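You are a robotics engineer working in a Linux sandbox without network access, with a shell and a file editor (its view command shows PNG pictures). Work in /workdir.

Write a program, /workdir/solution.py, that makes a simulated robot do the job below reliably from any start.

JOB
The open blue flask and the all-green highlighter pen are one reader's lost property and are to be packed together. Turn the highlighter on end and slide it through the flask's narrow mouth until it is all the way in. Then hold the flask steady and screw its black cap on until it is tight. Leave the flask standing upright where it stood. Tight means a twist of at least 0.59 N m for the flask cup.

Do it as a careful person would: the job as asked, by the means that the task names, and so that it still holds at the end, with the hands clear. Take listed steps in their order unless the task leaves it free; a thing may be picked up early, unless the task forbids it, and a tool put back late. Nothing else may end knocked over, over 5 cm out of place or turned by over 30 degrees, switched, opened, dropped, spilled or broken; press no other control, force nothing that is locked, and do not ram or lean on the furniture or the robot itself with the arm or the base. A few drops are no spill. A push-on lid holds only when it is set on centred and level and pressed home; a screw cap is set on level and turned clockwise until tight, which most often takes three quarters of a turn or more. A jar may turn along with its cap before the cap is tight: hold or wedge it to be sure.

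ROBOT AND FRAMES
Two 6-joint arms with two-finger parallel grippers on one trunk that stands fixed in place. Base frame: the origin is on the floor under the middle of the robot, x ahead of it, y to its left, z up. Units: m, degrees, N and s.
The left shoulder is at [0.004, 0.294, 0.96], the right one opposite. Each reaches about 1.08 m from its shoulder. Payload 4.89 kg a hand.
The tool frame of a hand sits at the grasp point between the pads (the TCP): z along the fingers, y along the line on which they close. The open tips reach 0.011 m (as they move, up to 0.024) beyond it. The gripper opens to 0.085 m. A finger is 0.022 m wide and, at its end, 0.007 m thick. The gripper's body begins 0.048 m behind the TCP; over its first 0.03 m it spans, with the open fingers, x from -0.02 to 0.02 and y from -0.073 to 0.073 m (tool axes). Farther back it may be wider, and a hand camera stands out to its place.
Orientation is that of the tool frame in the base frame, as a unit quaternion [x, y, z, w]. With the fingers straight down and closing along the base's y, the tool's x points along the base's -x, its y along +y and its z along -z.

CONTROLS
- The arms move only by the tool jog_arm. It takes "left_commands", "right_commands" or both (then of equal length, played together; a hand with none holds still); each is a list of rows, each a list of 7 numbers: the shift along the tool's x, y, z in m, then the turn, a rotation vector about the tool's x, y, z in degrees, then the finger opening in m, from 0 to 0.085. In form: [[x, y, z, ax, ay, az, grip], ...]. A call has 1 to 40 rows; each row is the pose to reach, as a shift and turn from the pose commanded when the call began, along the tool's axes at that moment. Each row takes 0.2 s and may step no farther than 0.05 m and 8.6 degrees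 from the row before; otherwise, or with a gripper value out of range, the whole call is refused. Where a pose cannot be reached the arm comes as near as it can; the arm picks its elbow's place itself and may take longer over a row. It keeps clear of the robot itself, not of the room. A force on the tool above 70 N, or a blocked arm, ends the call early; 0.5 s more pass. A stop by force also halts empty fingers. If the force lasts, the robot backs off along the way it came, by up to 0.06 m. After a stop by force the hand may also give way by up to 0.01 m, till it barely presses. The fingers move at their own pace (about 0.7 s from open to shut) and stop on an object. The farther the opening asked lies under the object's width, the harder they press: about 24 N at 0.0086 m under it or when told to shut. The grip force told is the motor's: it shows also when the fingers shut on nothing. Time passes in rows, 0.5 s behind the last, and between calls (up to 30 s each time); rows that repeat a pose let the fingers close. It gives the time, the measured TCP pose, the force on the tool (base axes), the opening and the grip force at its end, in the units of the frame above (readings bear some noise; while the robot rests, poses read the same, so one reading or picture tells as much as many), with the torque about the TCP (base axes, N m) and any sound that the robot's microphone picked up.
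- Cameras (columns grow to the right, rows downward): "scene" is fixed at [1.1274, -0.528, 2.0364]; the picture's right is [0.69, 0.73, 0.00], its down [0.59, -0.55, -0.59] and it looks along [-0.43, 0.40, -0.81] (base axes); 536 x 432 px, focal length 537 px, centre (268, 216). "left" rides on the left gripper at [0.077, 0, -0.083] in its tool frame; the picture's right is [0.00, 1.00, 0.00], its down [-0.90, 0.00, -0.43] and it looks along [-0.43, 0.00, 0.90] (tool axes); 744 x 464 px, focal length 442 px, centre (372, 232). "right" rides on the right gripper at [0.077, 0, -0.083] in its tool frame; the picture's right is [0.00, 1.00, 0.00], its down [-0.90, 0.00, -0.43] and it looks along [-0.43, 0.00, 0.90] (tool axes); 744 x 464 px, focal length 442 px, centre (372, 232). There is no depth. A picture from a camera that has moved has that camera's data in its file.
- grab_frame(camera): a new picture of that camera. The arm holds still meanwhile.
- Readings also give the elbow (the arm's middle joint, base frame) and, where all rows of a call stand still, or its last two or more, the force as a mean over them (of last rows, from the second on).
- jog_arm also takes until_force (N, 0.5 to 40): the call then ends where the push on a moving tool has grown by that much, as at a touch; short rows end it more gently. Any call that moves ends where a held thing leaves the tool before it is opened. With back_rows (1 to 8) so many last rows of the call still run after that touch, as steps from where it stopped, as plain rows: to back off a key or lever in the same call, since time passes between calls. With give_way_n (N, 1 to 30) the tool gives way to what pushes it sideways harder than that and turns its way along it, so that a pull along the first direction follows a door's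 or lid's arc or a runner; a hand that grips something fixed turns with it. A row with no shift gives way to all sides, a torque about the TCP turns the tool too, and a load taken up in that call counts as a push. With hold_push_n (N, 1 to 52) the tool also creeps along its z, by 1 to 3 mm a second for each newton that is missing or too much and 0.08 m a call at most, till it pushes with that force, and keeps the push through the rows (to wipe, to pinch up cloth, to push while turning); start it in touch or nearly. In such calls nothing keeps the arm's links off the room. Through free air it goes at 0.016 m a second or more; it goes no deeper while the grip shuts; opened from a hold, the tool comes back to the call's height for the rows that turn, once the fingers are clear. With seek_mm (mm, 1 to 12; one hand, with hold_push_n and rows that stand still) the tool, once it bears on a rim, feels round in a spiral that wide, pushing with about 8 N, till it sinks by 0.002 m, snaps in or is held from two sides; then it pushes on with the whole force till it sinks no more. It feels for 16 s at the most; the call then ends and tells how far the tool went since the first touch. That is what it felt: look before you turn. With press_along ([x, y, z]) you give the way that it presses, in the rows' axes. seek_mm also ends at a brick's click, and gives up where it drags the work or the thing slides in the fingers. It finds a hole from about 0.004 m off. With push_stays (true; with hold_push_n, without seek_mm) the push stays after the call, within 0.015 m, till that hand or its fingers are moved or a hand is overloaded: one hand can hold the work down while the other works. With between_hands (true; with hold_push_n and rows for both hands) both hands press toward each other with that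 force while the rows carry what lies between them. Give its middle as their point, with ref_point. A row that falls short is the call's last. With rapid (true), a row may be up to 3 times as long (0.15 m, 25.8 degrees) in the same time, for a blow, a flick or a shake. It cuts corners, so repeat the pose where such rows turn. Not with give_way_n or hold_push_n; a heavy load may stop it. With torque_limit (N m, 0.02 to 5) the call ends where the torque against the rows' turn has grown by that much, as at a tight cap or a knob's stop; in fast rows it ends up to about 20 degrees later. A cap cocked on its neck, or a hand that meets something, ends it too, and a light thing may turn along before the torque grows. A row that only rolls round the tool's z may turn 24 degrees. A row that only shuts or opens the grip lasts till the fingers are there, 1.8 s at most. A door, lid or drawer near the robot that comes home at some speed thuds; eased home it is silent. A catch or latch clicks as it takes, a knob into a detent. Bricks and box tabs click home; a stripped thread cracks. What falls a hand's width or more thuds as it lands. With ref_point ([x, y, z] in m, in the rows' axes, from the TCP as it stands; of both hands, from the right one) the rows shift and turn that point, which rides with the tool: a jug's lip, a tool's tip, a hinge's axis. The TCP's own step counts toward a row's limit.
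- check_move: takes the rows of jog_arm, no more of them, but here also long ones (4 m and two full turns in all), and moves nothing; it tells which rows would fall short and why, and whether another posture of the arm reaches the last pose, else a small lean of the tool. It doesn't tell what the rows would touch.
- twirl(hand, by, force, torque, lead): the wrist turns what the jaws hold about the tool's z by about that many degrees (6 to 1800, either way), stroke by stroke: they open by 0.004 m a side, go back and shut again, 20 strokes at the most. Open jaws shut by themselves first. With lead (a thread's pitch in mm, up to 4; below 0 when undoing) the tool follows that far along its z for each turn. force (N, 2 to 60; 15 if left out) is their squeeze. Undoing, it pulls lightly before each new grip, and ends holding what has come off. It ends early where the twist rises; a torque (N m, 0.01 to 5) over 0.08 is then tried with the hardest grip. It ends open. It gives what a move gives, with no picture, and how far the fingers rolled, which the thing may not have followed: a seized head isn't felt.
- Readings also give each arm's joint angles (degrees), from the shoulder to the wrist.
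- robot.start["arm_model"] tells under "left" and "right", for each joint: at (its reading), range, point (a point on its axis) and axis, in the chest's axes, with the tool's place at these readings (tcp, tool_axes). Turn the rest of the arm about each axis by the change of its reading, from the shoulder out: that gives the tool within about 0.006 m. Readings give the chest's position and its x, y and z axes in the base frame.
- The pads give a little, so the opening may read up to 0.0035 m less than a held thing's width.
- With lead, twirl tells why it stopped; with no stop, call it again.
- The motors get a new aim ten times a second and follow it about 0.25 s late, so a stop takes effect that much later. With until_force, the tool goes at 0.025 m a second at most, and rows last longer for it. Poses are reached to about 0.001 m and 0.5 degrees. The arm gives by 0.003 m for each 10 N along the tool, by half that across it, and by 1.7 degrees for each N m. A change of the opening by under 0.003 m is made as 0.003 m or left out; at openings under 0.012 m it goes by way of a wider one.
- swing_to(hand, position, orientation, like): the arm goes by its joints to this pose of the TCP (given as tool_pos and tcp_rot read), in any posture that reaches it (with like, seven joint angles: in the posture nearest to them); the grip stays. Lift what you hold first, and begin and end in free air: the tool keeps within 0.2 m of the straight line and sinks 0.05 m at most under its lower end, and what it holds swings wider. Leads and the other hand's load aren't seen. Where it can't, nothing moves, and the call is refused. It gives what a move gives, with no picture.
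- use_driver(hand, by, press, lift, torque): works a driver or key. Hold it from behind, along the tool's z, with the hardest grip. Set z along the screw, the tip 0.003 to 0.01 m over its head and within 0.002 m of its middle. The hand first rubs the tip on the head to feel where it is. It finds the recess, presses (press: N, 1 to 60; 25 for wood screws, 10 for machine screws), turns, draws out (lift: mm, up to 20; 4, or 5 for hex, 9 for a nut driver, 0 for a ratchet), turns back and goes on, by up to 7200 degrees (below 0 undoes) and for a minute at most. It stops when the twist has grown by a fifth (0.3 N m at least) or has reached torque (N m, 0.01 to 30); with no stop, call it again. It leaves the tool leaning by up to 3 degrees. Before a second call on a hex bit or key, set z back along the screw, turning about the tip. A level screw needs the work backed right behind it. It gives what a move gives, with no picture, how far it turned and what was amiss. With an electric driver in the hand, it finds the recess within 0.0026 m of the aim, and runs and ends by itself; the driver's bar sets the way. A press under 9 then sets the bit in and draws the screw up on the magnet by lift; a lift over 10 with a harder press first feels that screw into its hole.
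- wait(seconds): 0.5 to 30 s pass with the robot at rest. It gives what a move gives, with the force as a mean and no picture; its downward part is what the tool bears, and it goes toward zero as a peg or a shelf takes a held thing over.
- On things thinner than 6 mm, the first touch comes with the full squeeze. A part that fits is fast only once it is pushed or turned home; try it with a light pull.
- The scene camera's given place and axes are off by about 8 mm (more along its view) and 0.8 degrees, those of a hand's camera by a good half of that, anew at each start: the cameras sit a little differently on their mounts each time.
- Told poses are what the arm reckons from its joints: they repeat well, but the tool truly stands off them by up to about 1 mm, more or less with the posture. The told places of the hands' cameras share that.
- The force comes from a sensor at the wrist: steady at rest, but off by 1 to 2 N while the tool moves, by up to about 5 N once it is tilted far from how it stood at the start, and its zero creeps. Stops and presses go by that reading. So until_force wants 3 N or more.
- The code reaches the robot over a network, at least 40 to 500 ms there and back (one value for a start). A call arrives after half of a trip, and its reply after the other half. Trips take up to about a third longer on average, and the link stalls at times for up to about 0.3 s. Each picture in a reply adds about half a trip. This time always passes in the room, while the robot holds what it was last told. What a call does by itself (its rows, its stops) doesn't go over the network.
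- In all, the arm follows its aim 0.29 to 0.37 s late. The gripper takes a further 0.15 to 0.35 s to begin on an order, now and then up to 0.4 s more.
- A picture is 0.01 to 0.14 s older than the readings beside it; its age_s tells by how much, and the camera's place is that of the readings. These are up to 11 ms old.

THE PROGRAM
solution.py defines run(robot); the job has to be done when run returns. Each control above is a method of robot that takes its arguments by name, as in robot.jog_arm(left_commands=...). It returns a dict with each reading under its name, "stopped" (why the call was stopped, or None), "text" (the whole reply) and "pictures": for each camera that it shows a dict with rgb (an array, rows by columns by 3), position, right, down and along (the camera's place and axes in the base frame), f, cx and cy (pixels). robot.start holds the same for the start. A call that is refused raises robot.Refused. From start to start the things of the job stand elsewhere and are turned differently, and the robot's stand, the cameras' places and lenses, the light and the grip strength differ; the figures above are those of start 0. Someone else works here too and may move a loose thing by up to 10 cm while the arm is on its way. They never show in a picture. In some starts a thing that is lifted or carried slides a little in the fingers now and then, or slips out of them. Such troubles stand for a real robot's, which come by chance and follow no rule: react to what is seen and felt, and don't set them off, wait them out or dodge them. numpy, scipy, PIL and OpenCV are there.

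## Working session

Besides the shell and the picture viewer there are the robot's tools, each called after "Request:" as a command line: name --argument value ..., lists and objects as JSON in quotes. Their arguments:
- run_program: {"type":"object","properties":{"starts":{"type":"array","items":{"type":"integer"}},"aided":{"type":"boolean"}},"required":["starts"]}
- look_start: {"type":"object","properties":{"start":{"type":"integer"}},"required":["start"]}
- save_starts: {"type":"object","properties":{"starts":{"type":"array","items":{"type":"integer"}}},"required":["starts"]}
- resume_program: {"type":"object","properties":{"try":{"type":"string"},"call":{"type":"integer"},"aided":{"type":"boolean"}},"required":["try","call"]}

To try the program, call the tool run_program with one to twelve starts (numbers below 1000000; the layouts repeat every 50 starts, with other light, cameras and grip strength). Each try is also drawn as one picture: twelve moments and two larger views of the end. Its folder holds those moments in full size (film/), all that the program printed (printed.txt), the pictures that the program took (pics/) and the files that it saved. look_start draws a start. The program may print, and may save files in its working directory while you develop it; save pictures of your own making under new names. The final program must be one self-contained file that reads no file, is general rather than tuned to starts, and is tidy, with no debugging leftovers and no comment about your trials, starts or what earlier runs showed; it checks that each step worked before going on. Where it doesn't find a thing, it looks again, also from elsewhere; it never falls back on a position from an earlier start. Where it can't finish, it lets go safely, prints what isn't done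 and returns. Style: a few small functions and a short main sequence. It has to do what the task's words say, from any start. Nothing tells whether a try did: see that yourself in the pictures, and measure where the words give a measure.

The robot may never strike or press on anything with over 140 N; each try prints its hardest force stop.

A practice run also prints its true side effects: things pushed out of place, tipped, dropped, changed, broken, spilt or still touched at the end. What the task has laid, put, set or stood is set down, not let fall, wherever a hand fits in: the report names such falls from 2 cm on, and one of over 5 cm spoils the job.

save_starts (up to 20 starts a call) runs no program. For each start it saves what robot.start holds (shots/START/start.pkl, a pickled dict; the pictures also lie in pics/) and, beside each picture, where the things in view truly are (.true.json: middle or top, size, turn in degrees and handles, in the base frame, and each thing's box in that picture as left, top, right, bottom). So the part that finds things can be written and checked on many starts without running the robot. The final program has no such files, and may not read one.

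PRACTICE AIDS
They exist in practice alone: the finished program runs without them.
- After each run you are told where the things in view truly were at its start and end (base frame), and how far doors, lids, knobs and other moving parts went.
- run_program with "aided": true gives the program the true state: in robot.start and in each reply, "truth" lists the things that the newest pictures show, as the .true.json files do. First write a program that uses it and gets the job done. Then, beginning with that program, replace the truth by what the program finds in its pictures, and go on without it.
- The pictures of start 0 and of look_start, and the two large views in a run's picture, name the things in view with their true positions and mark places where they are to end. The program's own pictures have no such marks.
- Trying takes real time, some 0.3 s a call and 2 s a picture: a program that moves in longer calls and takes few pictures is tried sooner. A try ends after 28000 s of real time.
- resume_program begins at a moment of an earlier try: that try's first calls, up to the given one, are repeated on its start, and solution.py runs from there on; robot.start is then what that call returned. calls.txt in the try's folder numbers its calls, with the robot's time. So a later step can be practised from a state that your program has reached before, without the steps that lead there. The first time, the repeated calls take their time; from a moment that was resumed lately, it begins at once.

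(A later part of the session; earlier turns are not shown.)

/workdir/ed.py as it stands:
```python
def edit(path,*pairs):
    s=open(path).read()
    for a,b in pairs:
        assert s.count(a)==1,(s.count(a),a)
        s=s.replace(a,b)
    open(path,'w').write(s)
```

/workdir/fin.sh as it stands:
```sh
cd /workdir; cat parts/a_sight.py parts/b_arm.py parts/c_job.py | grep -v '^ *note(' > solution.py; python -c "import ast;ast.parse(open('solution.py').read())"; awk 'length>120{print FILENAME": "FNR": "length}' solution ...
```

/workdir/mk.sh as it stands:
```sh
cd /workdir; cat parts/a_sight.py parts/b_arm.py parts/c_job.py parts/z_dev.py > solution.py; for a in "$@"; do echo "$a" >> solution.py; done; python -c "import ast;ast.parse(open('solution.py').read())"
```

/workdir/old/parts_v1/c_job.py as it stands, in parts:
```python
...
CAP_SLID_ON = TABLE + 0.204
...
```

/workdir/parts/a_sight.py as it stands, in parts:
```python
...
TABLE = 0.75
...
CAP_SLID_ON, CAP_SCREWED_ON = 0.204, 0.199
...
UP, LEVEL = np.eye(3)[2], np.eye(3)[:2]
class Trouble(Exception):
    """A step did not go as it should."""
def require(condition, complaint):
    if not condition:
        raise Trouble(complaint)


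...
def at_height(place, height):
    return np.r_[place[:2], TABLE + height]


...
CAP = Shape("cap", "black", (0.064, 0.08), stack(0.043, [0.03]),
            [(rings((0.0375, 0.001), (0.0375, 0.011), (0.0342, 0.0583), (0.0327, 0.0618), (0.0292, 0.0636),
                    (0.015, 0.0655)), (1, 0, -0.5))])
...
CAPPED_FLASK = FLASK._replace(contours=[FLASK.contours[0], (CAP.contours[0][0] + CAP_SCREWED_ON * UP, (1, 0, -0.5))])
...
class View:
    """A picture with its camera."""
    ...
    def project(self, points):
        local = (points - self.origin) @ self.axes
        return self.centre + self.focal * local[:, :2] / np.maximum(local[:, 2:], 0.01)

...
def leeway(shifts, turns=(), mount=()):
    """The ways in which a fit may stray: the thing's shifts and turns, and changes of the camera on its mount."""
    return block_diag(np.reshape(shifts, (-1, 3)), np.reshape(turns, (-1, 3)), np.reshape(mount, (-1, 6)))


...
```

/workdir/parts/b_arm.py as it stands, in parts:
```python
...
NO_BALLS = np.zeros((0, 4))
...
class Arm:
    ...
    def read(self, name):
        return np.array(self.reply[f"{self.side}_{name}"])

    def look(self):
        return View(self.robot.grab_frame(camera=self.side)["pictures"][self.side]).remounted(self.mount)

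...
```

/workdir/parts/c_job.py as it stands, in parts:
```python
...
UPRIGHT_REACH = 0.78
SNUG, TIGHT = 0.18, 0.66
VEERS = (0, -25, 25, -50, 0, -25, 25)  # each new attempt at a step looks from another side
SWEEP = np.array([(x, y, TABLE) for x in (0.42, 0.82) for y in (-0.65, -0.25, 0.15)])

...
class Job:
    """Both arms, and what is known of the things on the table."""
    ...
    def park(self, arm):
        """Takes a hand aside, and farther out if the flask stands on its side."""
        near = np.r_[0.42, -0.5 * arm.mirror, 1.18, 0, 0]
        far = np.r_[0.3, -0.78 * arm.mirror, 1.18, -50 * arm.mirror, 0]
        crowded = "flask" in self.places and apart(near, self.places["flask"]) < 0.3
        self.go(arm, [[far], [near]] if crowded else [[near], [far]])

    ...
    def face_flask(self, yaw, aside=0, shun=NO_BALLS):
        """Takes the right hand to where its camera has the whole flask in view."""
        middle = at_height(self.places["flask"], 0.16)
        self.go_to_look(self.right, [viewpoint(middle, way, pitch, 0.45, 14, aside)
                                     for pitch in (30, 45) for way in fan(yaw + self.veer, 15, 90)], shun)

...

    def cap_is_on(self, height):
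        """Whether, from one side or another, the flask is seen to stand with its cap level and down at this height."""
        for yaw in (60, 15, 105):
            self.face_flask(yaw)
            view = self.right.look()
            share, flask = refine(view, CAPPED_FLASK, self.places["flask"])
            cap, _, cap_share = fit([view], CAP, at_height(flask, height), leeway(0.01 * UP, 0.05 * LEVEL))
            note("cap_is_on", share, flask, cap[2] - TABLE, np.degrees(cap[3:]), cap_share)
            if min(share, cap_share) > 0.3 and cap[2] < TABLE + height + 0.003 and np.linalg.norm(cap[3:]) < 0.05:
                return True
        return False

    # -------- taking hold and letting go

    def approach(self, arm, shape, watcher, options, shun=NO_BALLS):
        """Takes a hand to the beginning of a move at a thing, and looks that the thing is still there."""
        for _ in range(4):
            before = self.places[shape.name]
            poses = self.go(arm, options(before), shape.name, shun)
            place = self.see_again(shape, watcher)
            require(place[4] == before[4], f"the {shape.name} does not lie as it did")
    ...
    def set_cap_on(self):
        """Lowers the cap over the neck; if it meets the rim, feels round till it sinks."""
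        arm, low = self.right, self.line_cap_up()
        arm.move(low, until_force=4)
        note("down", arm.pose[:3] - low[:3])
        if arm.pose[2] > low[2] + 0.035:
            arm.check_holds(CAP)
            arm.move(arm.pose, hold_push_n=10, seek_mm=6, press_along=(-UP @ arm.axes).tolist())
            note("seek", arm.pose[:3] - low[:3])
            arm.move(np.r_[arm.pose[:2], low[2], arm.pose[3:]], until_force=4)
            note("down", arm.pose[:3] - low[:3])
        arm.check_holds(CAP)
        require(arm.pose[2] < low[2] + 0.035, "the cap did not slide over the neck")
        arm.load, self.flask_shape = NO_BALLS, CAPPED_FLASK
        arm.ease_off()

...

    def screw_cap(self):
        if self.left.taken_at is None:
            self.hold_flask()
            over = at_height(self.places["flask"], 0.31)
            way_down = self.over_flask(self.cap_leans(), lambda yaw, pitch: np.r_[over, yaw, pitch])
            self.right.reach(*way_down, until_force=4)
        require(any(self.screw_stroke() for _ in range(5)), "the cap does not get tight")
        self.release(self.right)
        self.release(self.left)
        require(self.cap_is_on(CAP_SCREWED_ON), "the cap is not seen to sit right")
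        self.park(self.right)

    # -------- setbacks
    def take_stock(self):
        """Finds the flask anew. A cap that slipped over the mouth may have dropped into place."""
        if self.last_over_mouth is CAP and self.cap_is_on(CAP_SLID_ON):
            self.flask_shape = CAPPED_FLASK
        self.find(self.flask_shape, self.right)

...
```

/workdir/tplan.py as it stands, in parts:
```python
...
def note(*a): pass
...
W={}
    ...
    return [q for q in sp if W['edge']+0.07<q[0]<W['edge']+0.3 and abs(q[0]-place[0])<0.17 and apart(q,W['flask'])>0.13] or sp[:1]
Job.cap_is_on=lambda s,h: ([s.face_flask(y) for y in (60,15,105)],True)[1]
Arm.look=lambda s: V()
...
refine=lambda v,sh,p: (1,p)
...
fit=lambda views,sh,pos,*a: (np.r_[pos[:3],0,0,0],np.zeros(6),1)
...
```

```bash
cd /workdir && grep -E "cap_is_on|face_flask|go_to_look|TROUBLE|check_move" runs/040_start320/notes.txt | cut -c1-160 | head -30; grep -h cap_is_on runs/04*/notes.txt runs/038*/notes.txt | cut -c1-150 | tail -22; ls runs/040_start320/pics | tail -24 | tr '\n' ' '
```

```text
[4|10] go right go_to_look [ 0.189 -0.153  1.232 64.234  0.   ]
[7|17] go right go_to_look [  0.181   0.002   1.105 184.69    0.   ]
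[10|23] go right go_to_look [ 0.241 -0.038  1.128 64.69   0.   ]
[13|30] go right go_to_look [  0.309  -0.059   1.105 -55.31    0.   ]
[18|39] go left go_to_look [0.332 0.461 1.109 8.594 0.   ]
[29|65] go right go_to_look [  0.271  -0.282   1.2   105.     30.   ]
[47|104] go right go_to_look [ 0.295 -0.374  1.139 70.308  0.   ]
[51|113] go right go_to_look [-0.029 -0.147  1.172 60.    30.   ]
[141|306] go right go_to_look [  0.272  -0.283   1.2   105.     30.   ]
[142|306] cap_is_on 0.4833 [ 0.221  -0.0837  0.75    0.      0.    ] 0.199 [-0.0664 -0.7136  0.    ] 0.2167
[144|309] go right go_to_look [  0.272  -0.283   1.2   105.     30.   ]
[145|309] cap_is_on 0.4792 [ 0.221 -0.084  0.75   0.     0.   ] 0.1988 [-0.0318 -0.6829  0.    ] 0.2333
[147|312] go right go_to_look [  0.272  -0.283   1.2   105.     30.   ]
[148|312] cap_is_on 0.4833 [ 0.221 -0.084  0.75   0.     0.   ] 0.1987 [-0.0538 -0.6696  0.    ] 0.225
[148|312] TROUBLE the cap is not seen to sit right
[160|340] go right go_to_look [  0.272  -0.283   1.2   105.     30.   ]
[161|340] cap_is_on 0.4792 [ 0.2209 -0.0837  0.75    0.      0.    ] 0.1991 [ 0.1247 -0.6607  0.    ] 0.2083
[163|343] go right go_to_look [  0.272  -0.283   1.2   105.     30.   ]
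[164|343] cap_is_on 0.4833 [ 0.2208 -0.0838  0.75    0.      0.    ] 0.1989 [ 0.1123 -0.6627  0.    ] 0.225
[166|346] go right go_to_look [  0.272  -0.283   1.2   105.     30.   ]
[167|346] cap_is_on 0.4792 [ 0.221  -0.0836  0.75    0.      0.    ] 0.1991 [ 0.1196 -0.7443  0.    ] 0.225
[169|350] go right go_to_look [  0.295  -0.3     1.163 109.557  25.   ]
[173|360] go right go_to_look [-0.02  -0.167  1.172 65.    30.   ]
[210|457] go right go_to_look [  0.292  -0.274   1.2   110.     30.   ]
[211|457] cap_is_on 0.45 [ 0.2216 -0.0836  0.75    0.      0.    ] 0.1896 [ 0.1786 -0.6873  0.    ] 0.2167
[214|466] go right go_to_look [  0.204   0.121   1.2   -85.     30.   ]
[215|466] cap_is_on 0.675 [ 0.2212 -0.0826  0.75    0.      0.    ] 0.1986 [ 0.0633 -0.1136  0.    ] 0.6
[142|306] cap_is_on 0.4833 [ 0.221  -0.0837  0.75    0.      0.    ] 0.199 [-0.0664 -0.7136  0.    ] 0.2167
[145|309] cap_is_on 0.4792 [ 0.221 -0.084  0.75   0.     0.   ] 0.1988 [-0.0318 -0.6829  0.    ] 0.2333
[148|312] cap_is_on 0.4833 [ 0.221 -0.084  0.75   0.     0.   ] 0.1987 [-0.0538 -0.6696  0.    ] 0.225
[161|340] cap_is_on 0.4792 [ 0.2209 -0.0837  0.75    0.      0.    ] 0.1991 [ 0.1247 -0.6607  0.    ] 0.2083
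[164|343] cap_is_on 0.4833 [ 0.2208 -0.0838  0.75    0.      0.    ] 0.1989 [ 0.1123 -0.6627  0.    ] 0.225
[167|346] cap_is_on 0.4792 [ 0.221  -0.0836  0.75    0.      0.    ] 0.1991 [ 0.1196 -0.7443  0.    ] 0.225
[211|457] cap_is_on 0.45 [ 0.2216 -0.0836  0.75    0.      0.    ] 0.1896 [ 0.1786 -0.6873  0.    ] 0.2167
[215|466] cap_is_on 0.675 [ 0.2212 -0.0826  0.75    0.      0.    ] 0.1986 [ 0.0633 -0.1136  0.    ] 0.6
[141|291] cap_is_on 0.7125 [ 0.326  -0.1474  0.75    0.      0.    ] 0.1988 [0.0396 0.0165 0.    ] 0.65
[139|286] cap_is_on 0.6708 [ 0.4133 -0.3414  0.75    0.      0.    ] 0.199 [ 0.041  -0.0984  0.    ] 0.6417
[138|300] cap_is_on 0.675 [ 0.2754 -0.0423  0.75    0.      0.    ] 0.199 [-0.1547  0.3284  0.    ] 0.6
[140|289] cap_is_on 0.6958 [ 0.2883 -0.1188  0.75    0.      0.    ] 0.1989 [-0.2508  0.0751  0.    ] 0.6333
[140|277] cap_is_on 0.65 [ 0.2774 -0.0905  0.75    0.      0.    ] 0.1987 [-0.3399  0.4043  0.    ] 0.5333
[144|275] cap_is_on 0.6917 [ 0.4194 -0.2736  0.75    0.      0.    ] 0.1989 [0.2361 0.7146 0.    ] 0.675
[171|370] cap_is_on 0.6542 [ 0.312  -0.1816  0.75    0.      0.    ] 0.1988 [-0.0379 -0.1643  0.    ] 0.5917
[141|282] cap_is_on 0.7167 [0.3106 0.04   0.75   0.     0.    ] 0.1989 [-0.2305 -0.2255  0.    ] 0.6667
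[167|355] cap_is_on 0.7167 [ 0.342  -0.1895  0.75    0.      0.    ] 0.1993 [ 0.1251 -0.0131  0.    ] 0.65
[170|328] cap_is_on 0.5333 [ 0.2603 -0.2116  0.75    0.      0.    ] 0.1988 [-0.2962  0.113   0.    ] 0.6333
[166|337] cap_is_on 0.7 [ 0.7294 -0.1068  0.75    0.      0.    ] 0.1988 [-0.3247 -0.4064  0.    ] 0.6417
[141|282] cap_is_on 0.7083 [ 0.7198 -0.1454  0.75    0.      0.    ] 0.199 [-0.0822  0.335   0.    ] 0.6667
[142|270] cap_is_on 0.7042 [0.2771 0.0277 0.75   0.     0.    ] 0.1987 [ 0.0177 -0.0147  0.    ] 0.6583
[144|284] cap_is_on 0.6958 [0.4267 0.3242 0.75   0.     0.    ] 0.199 [-0.2838  0.271   0.    ] 0.6167
176_right.json 176_right.png 179_right.json 179_right.png 182_right.json 182_right.png 197_right.json 197_right.png 200_right.json 200_right.png 203_right.json 203_right.png 206_right.json 206_right.png 211_right.json 211_right.png 216_right.json 216_right.png 218_right.json 218_right.png 252_right.json 252_right.png 256_right.json 256_right.png 
```

View /workdir/runs/040_start320/pics/176_right.png

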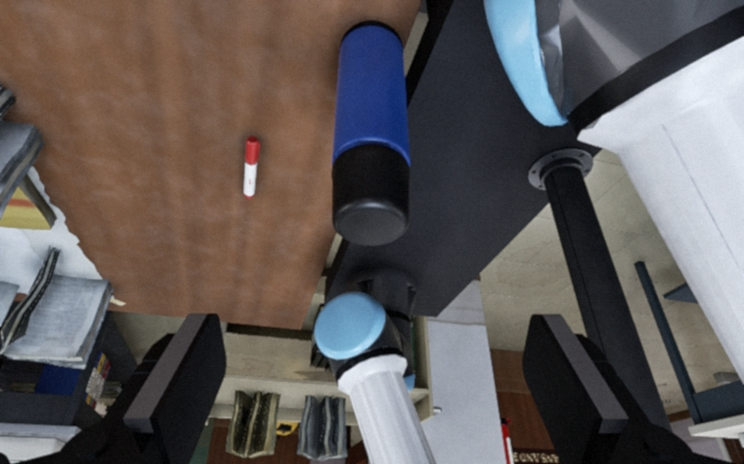

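```bash
cd /workdir && cat > /tmp/e.py <<'EOF'
import sys,re; sys.path.insert(0,'/workdir')
from ed import edit
s=open('parts/c_job.py').read()
old=s[s.index('    def cap_is_on(self, height):'):s.index('    # -------- taking hold')]
edit('parts/c_job.py',
(old,'''    def cap_gap(self, seat):
        """How far the cap's rim is seen to stand above a seat on the flask; infinite if no side shows it."""
        gap, tried = np.inf, NO_BALLS
        for yaw in (60, 15, 105):
            self.face_flask(yaw, shun=tried)
            view = self.right.look()
            share, flask = refine(view, CAPPED_FLASK, self.places["flask"])
            cap, _, cap_share = fit([view], CAP, at_height(flask, seat), leeway(0.01 * UP, 0.05 * LEVEL))
            note("cap_is_on", share, flask, cap[2] - TABLE, np.degrees(cap[3:]), cap_share)
            if min(share, cap_share) > 0.3:
                gap = min(gap, cap[2] - TABLE - seat + 0.04 * np.linalg.norm(cap[3:]))
            if gap < SEATED:
                break
            tried = np.vstack([tried, np.r_[self.right.pose[:3], 0.12]])
        return gap

'''),
('''SNUG, TIGHT = 0.18, 0.66
''','''SNUG, TIGHT = 0.18, 0.66
SEATED = 0.0033
'''),
('''    def screw_cap(self):
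        if self.left.taken_at is None:
''','''    def tighten_cap(self):
        if self.left.taken_at is None:
'''),
('''        require(self.cap_is_on(CAP_SCREWED_ON), "the cap is not seen to sit right")
        self.park(self.right)
''','''
    def screw_cap(self):
        if self.twist < TIGHT:
            self.tighten_cap()
        gap = self.cap_gap(CAP_SCREWED_ON)
        require(np.isfinite(gap), "the cap is not to be seen on the flask")
        if gap >= SEATED:
            self.twist = 0.0
            raise Trouble("the cap sits too high")
        self.park(self.right)
'''),
('''        if self.last_over_mouth is CAP and self.cap_is_on(CAP_SLID_ON):
''','''        if self.last_over_mouth is CAP and self.cap_gap(CAP_SLID_ON) < SEATED:
'''),
('''        arm.load, self.flask_shape = NO_BALLS, CAPPED_FLASK
''','''        arm.load, self.flask_shape, self.last_over_mouth = NO_BALLS, CAPPED_FLASK, None
'''))
EOF
python /tmp/e.py && python - <<'EOF'
s=open('/workdir/tplan.py').read()
s=s.replace("Job.cap_is_on=lambda s,h: ([s.face_flask(y) for y in (60,15,105)],True)[1]","""def _cg(s,h):
    t=NO_BALLS; W['out']+=' VIEWS'
    for y in (60,15,105):
        s.face_flask(y,shun=t); t=np.vstack([t,np.r_[s.right.pose[:3],0.12]]); W['out']+=f' {s.right.pose[3]:.0f}/{s.right.pose[4]:.0f}'
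    return 0
Job.cap_gap=_cg""")
open('/workdir/tplan.py','w').write(s)
EOF
V=0 OMP_NUM_THREADS=1 python tplan.py 1 0 A | sed 's/\].*VIEWS/] /; s/LEAN.*//' | awk '{printf "%-48s| ", $0} NR%3==0{print ""}'; for v in -25 25 -50; do V=$v OMP_NUM_THREADS=1 python tplan.py 1 0 P; done; grep -n "cap_is_on\|screw_cap" mkfault.py
```

```text
 0 F[ 0.73 -0.1 ]  60/30 0/30 105/45            |  1 F[ 0.3  -0.03]  30/30 90/30 135/30           |  2 F[ 0.35 -0.07]  30/30 -30/30 105/30          | 
 3 F[ 0.38 -0.08]  75/30 15/30 120/45           |  4 F[ 0.33 -0.15]  75/30 15/30 15/45            |  5 F[ 0.41 -0.34]  60/30 -15/30 105/45          | 
 6 F[ 0.31 -0.11]  90/30 -60/30 150/30          |  7 F[ 0.4  -0.19]  75/30 15/30 105/30           |  8 F[ 0.73 -0.11]  60/30 0/30 105/45            | 
 9 F[ 0.36 -0.2 ]  75/30 0/30 120/45            | 10 F[ 0.47 -0.06]  60/30 0/30 120/30            | 11 F[ 0.27 -0.04]  30/30 90/30 135/30           | 
12 F[ 0.62 -0.05]  60/30 0/30 120/30            | 13 F[ 0.72 -0.15]  60/30 0/30 105/45            | 14 F[ 0.29 -0.12]  90/30 15/30 15/45            | 
15 F[ 0.38 -0.01]  60/30 0/30 120/30            | 16 F[ 0.27 -0.09]  15/30 15/45 150/45           | 17 F[ 0.82 -0.14]  60/30 0/30 90/45             | 
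18 F[ 0.4  -0.23]  60/30 0/30 120/45            | 19 F[ 0.42 -0.14]  75/30 -15/30 135/30          | 20 F[ 0.22 -0.09]  105/30 15/30 150/45          | 
21 F[ 0.37 -0.14]  75/30 15/30 15/45            | 22 F[0.28 0.03]  60/30 105/45 150/30            | 23 F[ 0.38 -0.07]  45/30 -15/30 105/30          | 
24 F[ 0.32 -0.15]  75/30 15/30 15/45            | 25 F[ 0.66 -0.23]  60/30 0/30 105/45            | 26 F[ 0.77 -0.28]  60/30 0/30 90/45             | 
27 F[ 0.43 -0.21]  60/30 0/30 105/30            | 28 F[ 0.71 -0.16]  60/30 0/30 105/45            | 29 F[ 0.42 -0.27]  60/30 0/30 90/30             | 
30 F[ 0.42 -0.04]  60/30 0/30 120/30            | 31 F[ 0.58 -0.11]  60/30 0/30 120/30            | 32 F[ 0.74 -0.15]  60/30 0/30 90/45             | 
33 F[ 0.36 -0.04]  60/30 0/30 120/30            | 34 F[ 0.35 -0.02]  60/30 0/30 120/30            | 35 F[ 0.85 -0.05]  60/30 0/30 90/45             | 
36 F[ 0.31 -0.18]  75/30 15/30 15/30            | 37 F[0.43 0.32]  60/30 105/45 30/45             | 38 F[0.76 0.01]  60/30 0/30 105/45              | 
39 F[0.31 0.04]  60/30 105/45 150/30            | 40 F[ 0.66 -0.12]  60/30 0/30 105/45            | 41 F[ 0.47 -0.12]  60/30 0/30 120/30            | 
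42 F[ 0.34 -0.19]  75/30 15/30 15/30            | 43 F[ 0.4  -0.04]  60/30 0/30 120/30            | 44 F[ 0.77 -0.26]  60/30 0/30 90/45             | 
45 F[0.77 0.08]  60/30 0/30 90/45               | 46 F[ 0.26 -0.21]  90/30 0/30 face_fla(141,45,gap12) 150/45 | 47 F[ 0.42 -0.08]  60/30 0/30 120/30            | 
48 F[ 0.42 -0.22]  60/30 0/30 105/30            | 49 F[ 0.4  -0.02]  60/30 0/30 120/30            |  1 F[ 0.3  -0.03]  pack_pen(20,-20) slide_pe(16,70) hold_fla(-53,70) cap_flas(0,-10) line_cap(-134,-10,gap18) VIEWS 25/30 !move-1@reach/follow -65/30 85/30 LEAN -60.0 face_flask
16 F[ 0.27 -0.09]  pack_pen(5,-20) slide_pe(0,70) hold_fla(-52,70) cap_flas(0,0) line_cap(-134,0,gap18) VIEWS 10/30 !move-5@reach/follow -65/30 145/45 LEAN -56.0 face_flask
29:    if f=='final': _once('cap_is_on',1,lambda j,o:(o(),False)[1])
```

```bash
cd /workdir && sed -i "s/    if f=='final': _once('cap_is_on',1,lambda j,o:(o(),False)\[1\])/    if f=='final': _once('cap_gap',1,lambda j,o:(o(),0.005)[1])\n    if f=='unseen': _once('cap_gap',1,lambda j,o:(o(),np.inf)[1])/" mkfault.py && cat mkfault.py | head -50
```

```text
import sys,kin,subprocess
plan=dict(a.split(':') for a in sys.argv[1:])
T={tuple(kin.layout(int(s))[1]['vacuum flask']['centre'][:2]):f for s,f in plan.items()}
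import pickle; caps=pickle.load(open('caps.pkl','rb')); H={k:[float(x) for x in caps[int(s)][:3]] for k,s in zip(T,plan)}
subprocess.run(['sh','mk.sh'])
open('solution.py','a').write(f'''
FAULTS={T!r}
HOMES={H!r}
def _once(name, nth, act):
    old=getattr(Job,name); n=[0]
    def new(self,*a,**k):
        n[0]+=1
        if n[0]==nth:
            note('NOTE fault',name); return act(self,lambda: old(self,*a,**k))
        return old(self,*a,**k)
    setattr(Job,name,new)
def _boom(*a): raise Trouble('injected')
def _drop(arm): arm.set_grip(0.085 if arm.side=='right' else 0.04); arm.grip=0.0; _boom()
_run=run
def run(robot):
    c=([t['centre'] for t in robot.start.get('truth') or [] if t['name']=='vacuum flask']+[list(FAULTS)[0]])[0]
    key=min(FAULTS,key=lambda k:np.hypot(k[0]-c[0],k[1]-c[1])); f=FAULTS[key]
    if f=='stroke': _once('screw_stroke',2,_boom)
    if f=='capdrop': _once('line_cap_up',1,lambda j,o:(o(),_drop(j.right)))
    if f=='capheld': _once('line_cap_up',1,lambda j,o:(j.right.move(o(),until_force=4),_boom()))
    if f=='capstage': _once('over_flask',1,lambda j,o:(o(),_drop(j.right)))
    if f=='pendrop': _once('pen_stray',1,lambda j,o:_drop(j.left))
    if f=='penheld': _once('pen_stray',1,_boom)
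    if f=='final': _once('cap_gap',1,lambda j,o:(o(),0.005)[1])
    if f=='unseen': _once('cap_gap',1,lambda j,o:(o(),np.inf)[1])
    if f=='nopen': Job.pack_pen=lambda s: setattr(s,'cap_home',np.array(HOMES[key]))
    _run(robot)
''')
```

```bash
cd /workdir && python mkfault.py 20:none 16:final 46:unseen 7:capdrop 12:capstage 33:stroke && echo ok
```

```text
ok
```

Request:
run_program --starts '[420,466,496,407,412,433]' --aided true

```text
start 420: the program ran to its end; ended at 334 s after 147 calls; force stops 0; side effects: none; picture: runs/041_start420/film.png
truly, at the start (base frame, m): highlighter middle [0.417, 0.463, 0.758], turned 35.0 degrees; vacuum flask middle [0.218, -0.085, 0.876], turned 119.0 degrees
truly, at the end (base frame, m): highlighter middle [0.219, -0.086, 0.819], turned -75.0 degrees; vacuum flask middle [0.221, -0.086, 0.876], turned 112.0 degrees
Done: the highlighter is in the flask and the cap is tight at 0.70 N m.

start 466: the program ran to its end; ended at 578 s after 300 calls; force stops 0; side effects: none; picture: runs/041_start466/film.png
truly, at the start (base frame, m): highlighter middle [0.306, 0.097, 0.758], turned -47.0 degrees; vacuum flask middle [0.274, -0.089, 0.876], turned -63.0 degrees; marker pen middle [0.4, 0.05, 0.759], turned -90.0 degrees
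truly, at the end (base frame, m): highlighter middle [0.278, -0.102, 0.819], turned -65.0 degrees; vacuum flask middle [0.275, -0.09, 0.876], turned -62.0 degrees
Trouble: stopped in row 12 (right hand): the held thing left the tool
Trouble: stopped in row 15 (right hand): the held thing left the tool
Done: the highlighter is in the flask and the cap is tight at 0.68 N m.

start 496: the program ran to its end; ended at 333 s after 164 calls; force stops 0; side effects: none; picture: runs/041_start496/film.png
truly, at the start (base frame, m): highlighter middle [0.287, 0.028, 0.758], turned 68.0 degrees; vacuum flask middle [0.261, -0.212, 0.876], turned -1.0 degrees
truly, at the end (base frame, m): highlighter middle [0.265, -0.217, 0.819], turned -98.0 degrees; vacuum flask middle [0.264, -0.212, 0.876], turned 0.0 degrees; flask cup middle [0.264, -0.212, 0.982], turned 125.0 degrees
Trouble: the cap is not to be seen on the flask
Done: the highlighter is in the flask and the cap is tight at 0.70 N m.

start 407: the program ran to its end; ended at 330 s after 170 calls; force stops 0; side effects: none; picture: runs/041_start407/film.png
truly, at the start (base frame, m): highlighter middle [0.35, 0.09, 0.758], turned 7.0 degrees; vacuum flask middle [0.401, -0.192, 0.876], turned 32.0 degrees
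truly, at the end (base frame, m): highlighter middle [0.405, -0.181, 0.819], turned 70.0 degrees; vacuum flask middle [0.401, -0.192, 0.876], turned 33.0 degrees; flask cup middle [0.401, -0.192, 0.982], turned -119.0 degrees
Trouble: injected
Done: the highlighter is in the flask and the cap is tight at 0.67 N m.

start 412: the program ran to its end; ended at 794 s after 407 calls; force stops 0; side effects: none; picture: runs/041_start412/film.png
truly, at the start (base frame, m): highlighter middle [0.411, 0.292, 0.758], turned 18.0 degrees; vacuum flask middle [0.619, -0.05, 0.876], turned -90.0 degrees
truly, at the end (base frame, m): highlighter middle [0.616, -0.05, 0.819], turned -41.0 degrees; vacuum flask middle [0.619, -0.051, 0.876], turned -90.0 degrees; fanned book middle [0.81, -0.152, 0.865], turned -53.0 degrees
Trouble: injected
Trouble: the cap is not to be seen
Trouble: the cap is not to be seen
Trouble: the cap is not to be seen
Trouble: the cap is not to be seen
Trouble: the cap is not to be seen
Trouble: the cap is not to be seen
Not done: setting the cap on; screwing the cap tight

start 433: the program ran to its end; ended at 313 s after 164 calls; force stops 0; side effects: none; picture: runs/041_start433/film.png
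truly, at the start (base frame, m): highlighter middle [0.332, 0.375, 0.758], turned -105.0 degrees; vacuum flask middle [0.357, -0.035, 0.876], turned 139.0 degrees; fanned book middle [0.73, 0.188, 0.853], turned -71.0 degrees
truly, at the end (base frame, m): highlighter middle [0.355, -0.037, 0.819], turned -61.0 degrees; vacuum flask middle [0.357, -0.034, 0.876], turned 138.0 degrees
Trouble: injected
Done: the highlighter is in the flask and the cap is tight at 0.82 N m.
```

```bash
cd /workdir; for r in 412 466; do echo == $r; grep -E "flask cup|NOTE|TROUBLE|HEARD|cap_is_on|grasp cap" runs/041_start$r/notes.txt | grep -v " turn " | cut -c1-170 | head -24; done
```

```text
== 412
[36|78]   T at flask cup [ 0.37  -0.25   0.783] yaw -90.0 tilt 0
[38|81] HEARD thud
[66|142]   T held flask cup [-0.4782 -0.3655  1.5026] tilt 0 pitch 0.0 z 0.783
[66|142] grasp cap 0.0736
[67|144] NOTE fault over_flask
[71|154] HEARD thud
[71|154]   T MOVED flask cup [0.9   0.076 0.783] yaw -121.0 tilt 0 from [ 0.673 -0.037  1.097] L [0.6142, -0.0472, 0.8793] R [0.6723, -0.0373, 1.0979]
[71|154] TROUBLE injected
[87|192] cap_is_on 0.5167 [ 0.6185 -0.0505  0.75    0.      0.    ] 0.205 [-0.3532 -0.6131  0.    ] 0.1917
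[90|196] cap_is_on 0.4417 [ 0.6173 -0.0507  0.75    0.      0.    ] 0.2041 [-0.547   0.1495  0.    ] 0.1167
[93|202] cap_is_on 0.45 [ 0.618  -0.0501  0.75    0.      0.    ] 0.2053 [0.041  0.0537 0.    ] 0.1583
[125|262] TROUBLE the cap is not to be seen
[139|291] cap_is_on 0.4458 [ 0.618  -0.0504  0.75    0.      0.    ] 0.2045 [0.0734 0.0495 0.    ] 0.1167
[142|295] cap_is_on 0.425 [ 0.6175 -0.0504  0.75    0.      0.    ] 0.2039 [-0.1064  0.172   0.    ] 0.1583
[145|301] cap_is_on 0.4458 [ 0.6188 -0.0503  0.75    0.      0.    ] 0.2046 [-0.1104  0.0001  0.    ] 0.0917
[177|360] TROUBLE the cap is not to be seen
[191|388] cap_is_on 0.475 [ 0.6185 -0.0501  0.75    0.      0.    ] 0.2053 [-0.0935 -0.7634  0.    ] 0.2167
[194|393] cap_is_on 0.4625 [ 0.6174 -0.0507  0.75    0.      0.    ] 0.2048 [-1.331  -0.6662  0.    ] 0.2
[198|399] cap_is_on 0.475 [ 0.617  -0.0477  0.75    0.      0.    ] 0.1944 [ 0.5289 -0.059   0.    ] 0.0417
[230|460] TROUBLE the cap is not to be seen
[244|489] cap_is_on 0.4417 [ 0.6174 -0.0508  0.75    0.      0.    ] 0.2044 [-0.5455 -0.3404  0.    ] 0.1583
[247|494] cap_is_on 0.4417 [ 0.6185 -0.0506  0.75    0.      0.    ] 0.2039 [-0.6295 -0.5003  0.    ] 0.125
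[250|500] cap_is_on 0.5 [ 0.6184 -0.0505  0.75    0.      0.    ] 0.2051 [-0.4841 -1.0168  0.    ] 0.2333
[282|559] TROUBLE the cap is not to be seen
== 466
[7|16]   T at flask cup [ 0.37  -0.25   0.783] yaw -90.0 tilt 0
[38|76] HEARD thud
[67|133]   T held flask cup [0.2166 0.2327 0.9995] tilt 0 pitch 0.1 z 0.783
[67|133] grasp cap 0.0736
[70|138] HEARD thud, thud
[70|138]   T MOVED flask cup [0.5   0.024 0.791] yaw 151.0 tilt 88 from [ 0.37  -0.251  0.844] L [0.2771, -0.0836, 0.8804] R [0.3611, -0.2381, 1.0999]
[70|138] TROUBLE stopped in row 12 (right hand): the held thing left the tool
[71|140]   T MOVED flask cup [0.506 0.031 0.787] yaw 146.0 tilt 90 from [0.5   0.024 0.791] L [0.2771, -0.0836, 0.8803] R [0.3606, -0.2379, 1.1696]
[83|167] NOTE fault cap_gap
[86|173] cap_is_on 0.45 [ 0.2752 -0.0902  0.75    0.      0.    ] 0.2041 [0.1816 0.0061 0.    ] 0.1833
[90|176] cap_is_on 0.525 [ 0.2759 -0.0899  0.75    0.      0.    ] 0.2001 [ 0.1384 -0.8125  0.    ] 0.2417
[95|188] cap_is_on 0.5083 [ 0.2731 -0.0897  0.75    0.      0.    ] 0.2019 [0.7296 1.3889 0.    ] 0.1417
[121|233]   T held flask cup [-0.7453  0.3144 -4.4593] tilt 90 pitch 15.2 z 0.787
[121|233] grasp cap 0.0723
[122|235]   T held flask cup [-0.7923  0.5322 -0.6157] tilt 91 pitch 15.2 z 0.843
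[127|246]   T MOVED flask cup [ 0.527 -0.249  0.787] yaw 145.0 tilt 90 from [ 0.53  -0.251  0.787] L [0.4209, 0.5001, 1.1801] R [0.5303, -0.2507, 0.7863]
[143|279]   T MOVED flask cup [ 0.525 -0.247  0.786] yaw 145.0 tilt 90 from [ 0.527 -0.249  0.787] L [0.4209, 0.5002, 1.1801] R [0.5266, -0.2502, 0.7833]
[146|283]   T held flask cup [-2.5508  0.0749  1.232 ] tilt 90 pitch 40.1 z 0.786
[146|283] grasp cap 0.0736
[150|291]   T MOVED flask cup [ 0.535 -0.205  0.786] yaw 10.0 tilt 90 from [ 0.527 -0.249  0.845] L [0.4209, 0.5003, 1.18] R [0.5311, -0.2504, 0.8225]
[150|291] TROUBLE stopped in row 15 (right hand): the held thing left the tool
[165|321] cap_is_on 0.45 [ 0.2742 -0.0899  0.75    0.      0.    ] 0.194 [0.297  0.0498 0.    ] 0.2
[169|329] cap_is_on 0.4458 [ 0.2744 -0.0919  0.75    0.      0.    ] 0.1943 [-0.3155  0.1002  0.    ] 0.0833
[174|338] cap_is_on 0.4667 [ 0.2736 -0.0903  0.75    0.      0.    ] 0.2044 [-0.6557  0.269   0.    ] 0.15
```

View /workdir/runs/041_start412/film.png

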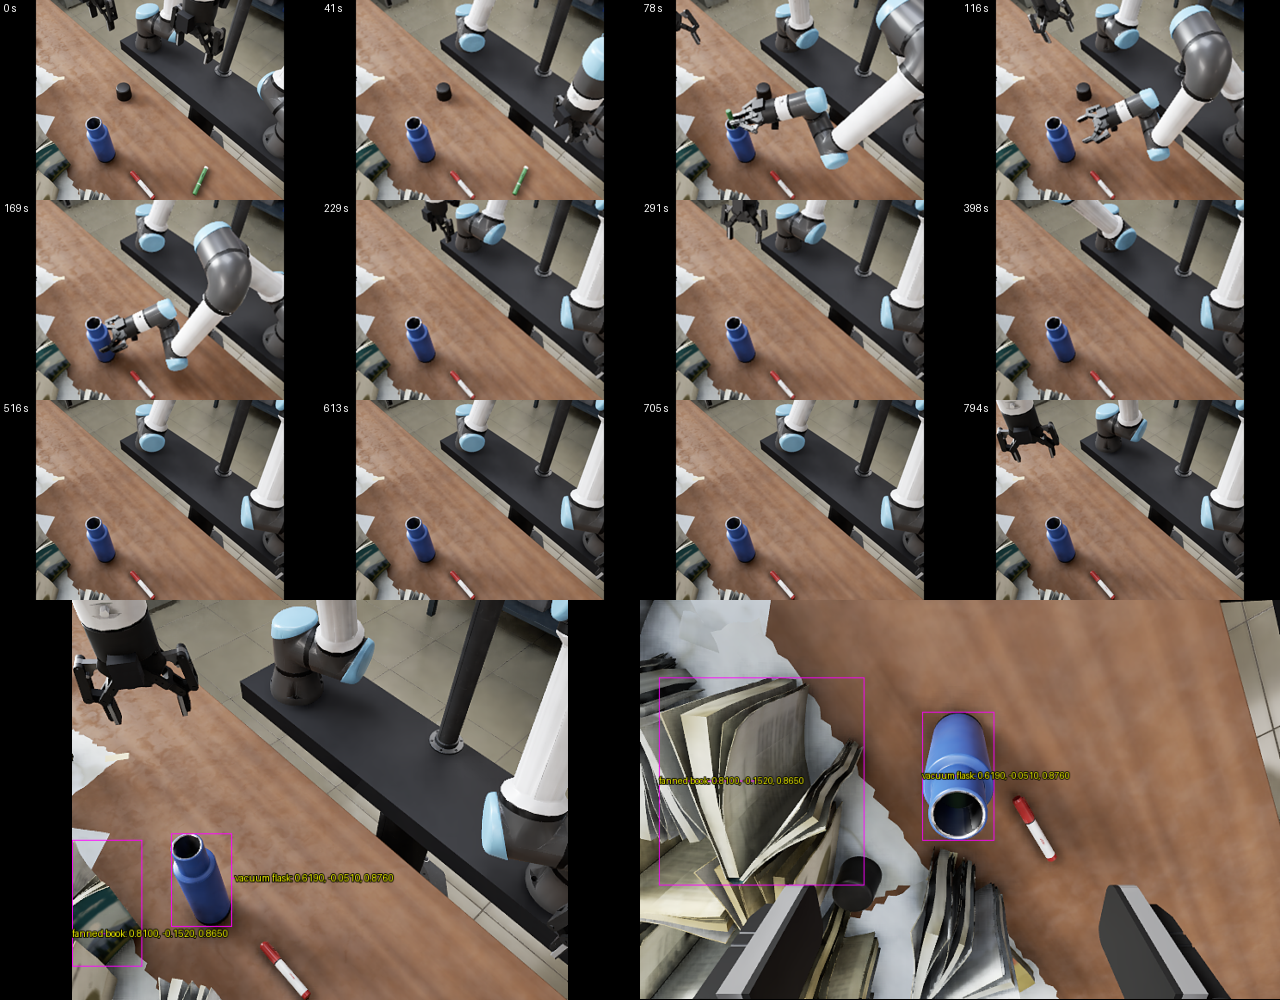

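```bash
cd /workdir && sed -i 's/            if min(share, cap_share) > 0.3:/            if min(share, cap_share) > 0.4:/' parts/c_job.py && grep -n "cap_share) >" parts/c_job.py && sh fin.sh && cp solution.py old/final_c.py && sh mk.sh
```

```text
152:            if min(share, cap_share) > 0.4:
  991  5785 49682 solution.py
```

Request:
run_program --starts '[500,501,502,506,508,509,510,515,517,518,519,521]' --aided true

```text
start 500: the program ran to its end; ended at 268 s after 143 calls; force stops 0; side effects: none; picture: runs/042_start500/film.png
truly, at the start (base frame, m): highlighter middle [0.684, 0.388, 0.758], turned 21.0 degrees; vacuum flask middle [0.729, -0.105, 0.876], turned 155.0 degrees
truly, at the end (base frame, m): highlighter middle [0.738, -0.115, 0.819], turned -50.0 degrees; vacuum flask middle [0.73, -0.105, 0.876], turned 156.0 degrees
Done: the highlighter is in the flask and the cap is tight at 0.67 N m.

start 501: the program ran to its end; ended at 299 s after 141 calls; force stops 0; side effects: none; picture: runs/042_start501/film.png
truly, at the start (base frame, m): highlighter middle [0.232, 0.197, 0.758], turned 150.0 degrees; vacuum flask middle [0.3, -0.034, 0.876], turned -43.0 degrees; fanned book middle [0.76, -0.152, 0.865], turned -53.0 degrees
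truly, at the end (base frame, m): highlighter middle [0.297, -0.032, 0.819], turned -41.0 degrees; vacuum flask middle [0.302, -0.035, 0.876], turned -43.0 degrees
Done: the highlighter is in the flask and the cap is tight at 0.72 N m.

start 502: the program ran to its end; ended at 317 s after 167 calls; force stops 0; side effects: none; picture: runs/042_start502/film.png
truly, at the start (base frame, m): highlighter middle [0.417, 0.55, 0.758], turned -116.0 degrees; vacuum flask middle [0.353, -0.072, 0.876], turned -19.0 degrees
truly, at the end (base frame, m): highlighter middle [0.345, -0.067, 0.819], turned -61.0 degrees; vacuum flask middle [0.353, -0.072, 0.876], turned -21.0 degrees
Trouble: stopped in row 6 (left hand): the held thing left the tool
Done: the highlighter is in the flask and the cap is tight at 0.67 N m.

start 506: the program ran to its end; ended at 334 s after 175 calls; force stops 0; side effects: none; picture: runs/042_start506/film.png
truly, at the start (base frame, m): highlighter middle [0.349, 0.645, 0.758], turned 48.0 degrees; vacuum flask middle [0.313, -0.112, 0.876], turned 73.0 degrees
truly, at the end (base frame, m): highlighter middle [0.306, -0.111, 0.818], turned 179.0 degrees; vacuum flask middle [0.313, -0.112, 0.876], turned 70.0 degrees; flask cup middle [0.313, -0.112, 0.982], turned -146.0 degrees
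Trouble: the highlighter has been moved
Done: the highlighter is in the flask and the cap is tight at 0.68 N m.

start 508: the program ran to its end; ended at 750 s after 394 calls; force stops 0; side effects: left vacuum flask/cap on the floor; picture: runs/042_start508/film.png
truly, at the start (base frame, m): highlighter middle [0.683, 0.377, 0.758], turned -106.0 degrees; vacuum flask middle [0.734, -0.106, 0.876], turned 135.0 degrees
truly, at the end (base frame, m): highlighter middle [0.734, -0.108, 0.819], turned -43.0 degrees; vacuum flask middle [0.734, -0.106, 0.876], turned 135.0 degrees
Trouble: stopped in row 10 (right hand): the held thing left the tool
Trouble: the cap is not to be seen
Trouble: the cap is not to be seen
Trouble: the cap is not to be seen
Trouble: the cap is not to be seen
Trouble: the cap is not to be seen
Trouble: the cap is not to be seen
Not done: setting the cap on; screwing the cap tight

start 509: the program ran to its end; ended at 279 s after 140 calls; force stops 0; side effects: none; picture: runs/042_start509/film.png
truly, at the start (base frame, m): highlighter middle [0.375, 0.41, 0.758], turned 124.0 degrees; vacuum flask middle [0.365, -0.204, 0.876], turned 129.0 degrees
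truly, at the end (base frame, m): highlighter middle [0.363, -0.203, 0.819], turned -67.0 degrees; vacuum flask middle [0.365, -0.203, 0.876], turned 129.0 degrees; flask cup middle [0.365, -0.203, 0.982], turned -106.0 degrees
Done: the highlighter is in the flask and the cap is tight at 0.68 N m.

start 510: the program ran to its end; ended at 729 s after 382 calls; force stops 0; side effects: left vacuum flask/cap on the floor; picture: runs/042_start510/film.png
truly, at the start (base frame, m): highlighter middle [0.481, 0.248, 0.758], turned 151.0 degrees; vacuum flask middle [0.466, -0.057, 0.876], turned 88.0 degrees
truly, at the end (base frame, m): highlighter middle [0.467, -0.062, 0.819], turned -42.0 degrees; vacuum flask middle [0.466, -0.057, 0.876], turned 88.0 degrees
Trouble: stopped in row 17 (right hand): the held thing left the tool
Trouble: the cap is not to be seen
Trouble: the cap is not to be seen
Trouble: the cap is not to be seen
Trouble: the cap is not to be seen
Trouble: the cap is not to be seen
Trouble: the cap is not to be seen
Not done: setting the cap on; screwing the cap tight

start 515: the program ran to its end; ended at 318 s after 141 calls; force stops 0; side effects: none; picture: runs/042_start515/film.png
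truly, at the start (base frame, m): highlighter middle [0.258, 0.179, 0.758], turned 155.0 degrees; vacuum flask middle [0.376, -0.01, 0.876], turned -162.0 degrees
truly, at the end (base frame, m): highlighter middle [0.381, -0.012, 0.818], turned 94.0 degrees; vacuum flask middle [0.379, -0.007, 0.876], turned -160.0 degrees
Done: the highlighter is in the flask and the cap is tight at 0.74 N m.

start 517: the program ran to its end; ended at 327 s after 171 calls; force stops 0; side effects: none; picture: runs/042_start517/film.png
truly, at the start (base frame, m): highlighter middle [0.69, 0.357, 0.758], turned 31.0 degrees; vacuum flask middle [0.824, -0.141, 0.876], turned 114.0 degrees
truly, at the end (base frame, m): highlighter middle [0.826, -0.141, 0.819], turned -101.0 degrees; vacuum flask middle [0.824, -0.141, 0.876], turned 113.0 degrees
Trouble: the highlighter has been moved
Done: the highlighter is in the flask and the cap is tight at 0.70 N m.

start 518: the program ran to its end; ended at 377 s after 171 calls; force stops 0; side effects: none; picture: runs/042_start518/film.png
truly, at the start (base frame, m): highlighter middle [0.336, 0.307, 0.758], turned 20.0 degrees; vacuum flask middle [0.395, -0.229, 0.876], turned -90.0 degrees
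truly, at the end (base frame, m): highlighter middle [0.397, -0.227, 0.819], turned 76.0 degrees; vacuum flask middle [0.396, -0.228, 0.876], turned -89.0 degrees
Trouble: the highlighter has been moved
Done: the highlighter is in the flask and the cap is tight at 0.68 N m.

start 519: the program ran to its end; ended at 557 s after 288 calls; force stops 0; side effects: none; picture: runs/042_start519/film.png
truly, at the start (base frame, m): highlighter middle [0.364, 0.444, 0.758], turned -86.0 degrees; vacuum flask middle [0.418, -0.137, 0.876], turned 144.0 degrees
truly, at the end (base frame, m): highlighter middle [0.419, -0.14, 0.819], turned -107.0 degrees; vacuum flask middle [0.418, -0.137, 0.876], turned 143.0 degrees; flask cup middle [0.418, -0.137, 0.982], turned -147.0 degrees
Trouble: the highlighter has been moved
Trouble: stopped in row 6 (left hand): the held thing left the tool
Trouble: stopped in row 6 (left hand): the held thing left the tool
Trouble: stopped in row 4 (left hand): the held thing left the tool
Trouble: stopped in row 7 (left hand): the held thing left the tool
Done: the highlighter is in the flask and the cap is tight at 0.75 N m.

start 521: the program ran to its end; ended at 424 s after 211 calls; force stops 0; side effects: none; picture: runs/042_start521/film.png
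truly, at the start (base frame, m): highlighter middle [0.345, 0.024, 0.758], turned 52.0 degrees; vacuum flask middle [0.37, -0.141, 0.876], turned -179.0 degrees
truly, at the end (base frame, m): highlighter middle [0.37, -0.138, 0.819], turned -95.0 degrees; vacuum flask middle [0.37, -0.137, 0.876], turned 170.0 degrees; flask cup middle [0.37, -0.137, 0.982], turned -143.0 degrees
Trouble: stopped in row 6 (left hand): the held thing left the tool
Trouble: stopped in row 7 (right hand): the held thing left the tool
Done: the highlighter is in the flask and the cap is tight at 0.70 N m.
```

```bash
cd /workdir; for r in 508 510 521; do echo == $r; grep -E "flask cup|left the tool|HEARD|grasp cap" runs/042_start$r/notes.txt | grep -v " turn " | cut -c1-170 | head -12; done; echo; grep -h "right hand): the held thing" runs/0[3-4][0-9]_*/printed.txt | wc -l; ls -d runs/03[345]_* runs/038* runs/04[012]* | wc -l;  grep -l "right hand): the held thing" runs/03[345]_*/printed.txt runs/038*/printed.txt runs/04[012]*/printed.txt | xargs grep -c "^Done" 
```

```text
== 508
[13|29]   T at flask cup [ 0.72  -0.4    0.783] yaw -90.0 tilt 0
[40|87] HEARD thud
[69|152]   T held flask cup [ 0.5202 -0.5871  1.1978] tilt 0 pitch 0.1 z 0.783
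[69|152] grasp cap 0.0735
[72|157] STOP stopped in row 10 (right hand): the held thing left the tool; the commanded
[72|157] HEARD thud
[72|157] TROUBLE stopped in row 10 (right hand): the held thing left the tool
[73|159] HEARD thud, thud, thud
== 510
[13|28]   T at flask cup [ 0.57  -0.35   0.783] yaw -90.0 tilt 0
[38|80] HEARD thud
[66|142]   T held flask cup [0.0024 0.0092 1.5   ] tilt 0 pitch 0.1 z 0.783
[66|142] grasp cap 0.0728
[69|149] STOP stopped in row 17 (right hand): the held thing left the tool; the commanded
[69|149] HEARD thud
[69|149] TROUBLE stopped in row 17 (right hand): the held thing left the tool
[70|152] HEARD thud, thud
== 521
[7|17]   T at flask cup [ 0.37  -0.35   0.783] yaw -90.0 tilt 0
[27|58] STOP stopped in row 6 (left hand): the held thing left the tool; the commanded p
[27|58] TROUBLE stopped in row 6 (left hand): the held thing left the tool
[67|142] HEARD thud
[95|200]   T held flask cup [-0.0784  0.24    1.3062] tilt 0 pitch -10.0 z 0.783
[95|200] grasp cap 0.072
[96|202] STOP stopped in row 7 (right hand): the held thing left the tool; the commanded 
[96|202]   T held flask cup [-10.2246  25.6538  60.3224] tilt 0 pitch -9.9 z 0.783
[96|202] TROUBLE stopped in row 7 (right hand): the held thing left the tool
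[133|280]   T held flask cup [0.44   0.5232 1.3974] tilt 0 pitch -10.0 z 0.783
[133|280] grasp cap 0.0728
[134|282]   T held flask cup [-2.7233  0.5592 18.102 ] tilt 0 pitch -10.0 z 0.826

7
69
runs/034_start241/printed.txt:1
runs/041_start466/printed.txt:1
runs/042_start508/printed.txt:0
runs/042_start510/printed.txt:0
runs/042_start521/printed.txt:1
```

```bash
cd /workdir && cat > tin.py <<'EOF'
import pickle,sys,glob,numpy as np
def note(*a): pass
exec(''.join(open(f'parts/{p}.py').read() for p in ('a_sight',)))
ims=[]
for r in sorted(glob.glob('runs/042_*')):
    log=pickle.load(open(f'{r}/log.pkl','rb'))
    fl=[t for e in log for t in e['truth'] or [] if t['name']=='vacuum flask'][0]['centre']
    cal=[e for e in log if 'calibrate' in e['tag']][1]; cap=[e for e in log if 'line_cap_up' in e['tag']]
    for e in [cal]+cap[:1]+([] if cap else [cal]):
        v=View(e['pic']); u=v.project(np.r_[fl[:2],1.003][None])[0].astype(int)
        im=np.pad(e['pic']['rgb'],((90,90),(90,90),(0,0)))[u[1]:u[1]+180,u[0]:u[0]+180]
        ims.append((255*(im/255.)**0.6).astype(np.uint8))
cv2.imwrite('m.png',np.vstack([np.hstack(ims[i:i+8]) for i in range(0,len(ims),8)])[:,:,::-1])
EOF
python tin.py
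```

```text
(no output)
```

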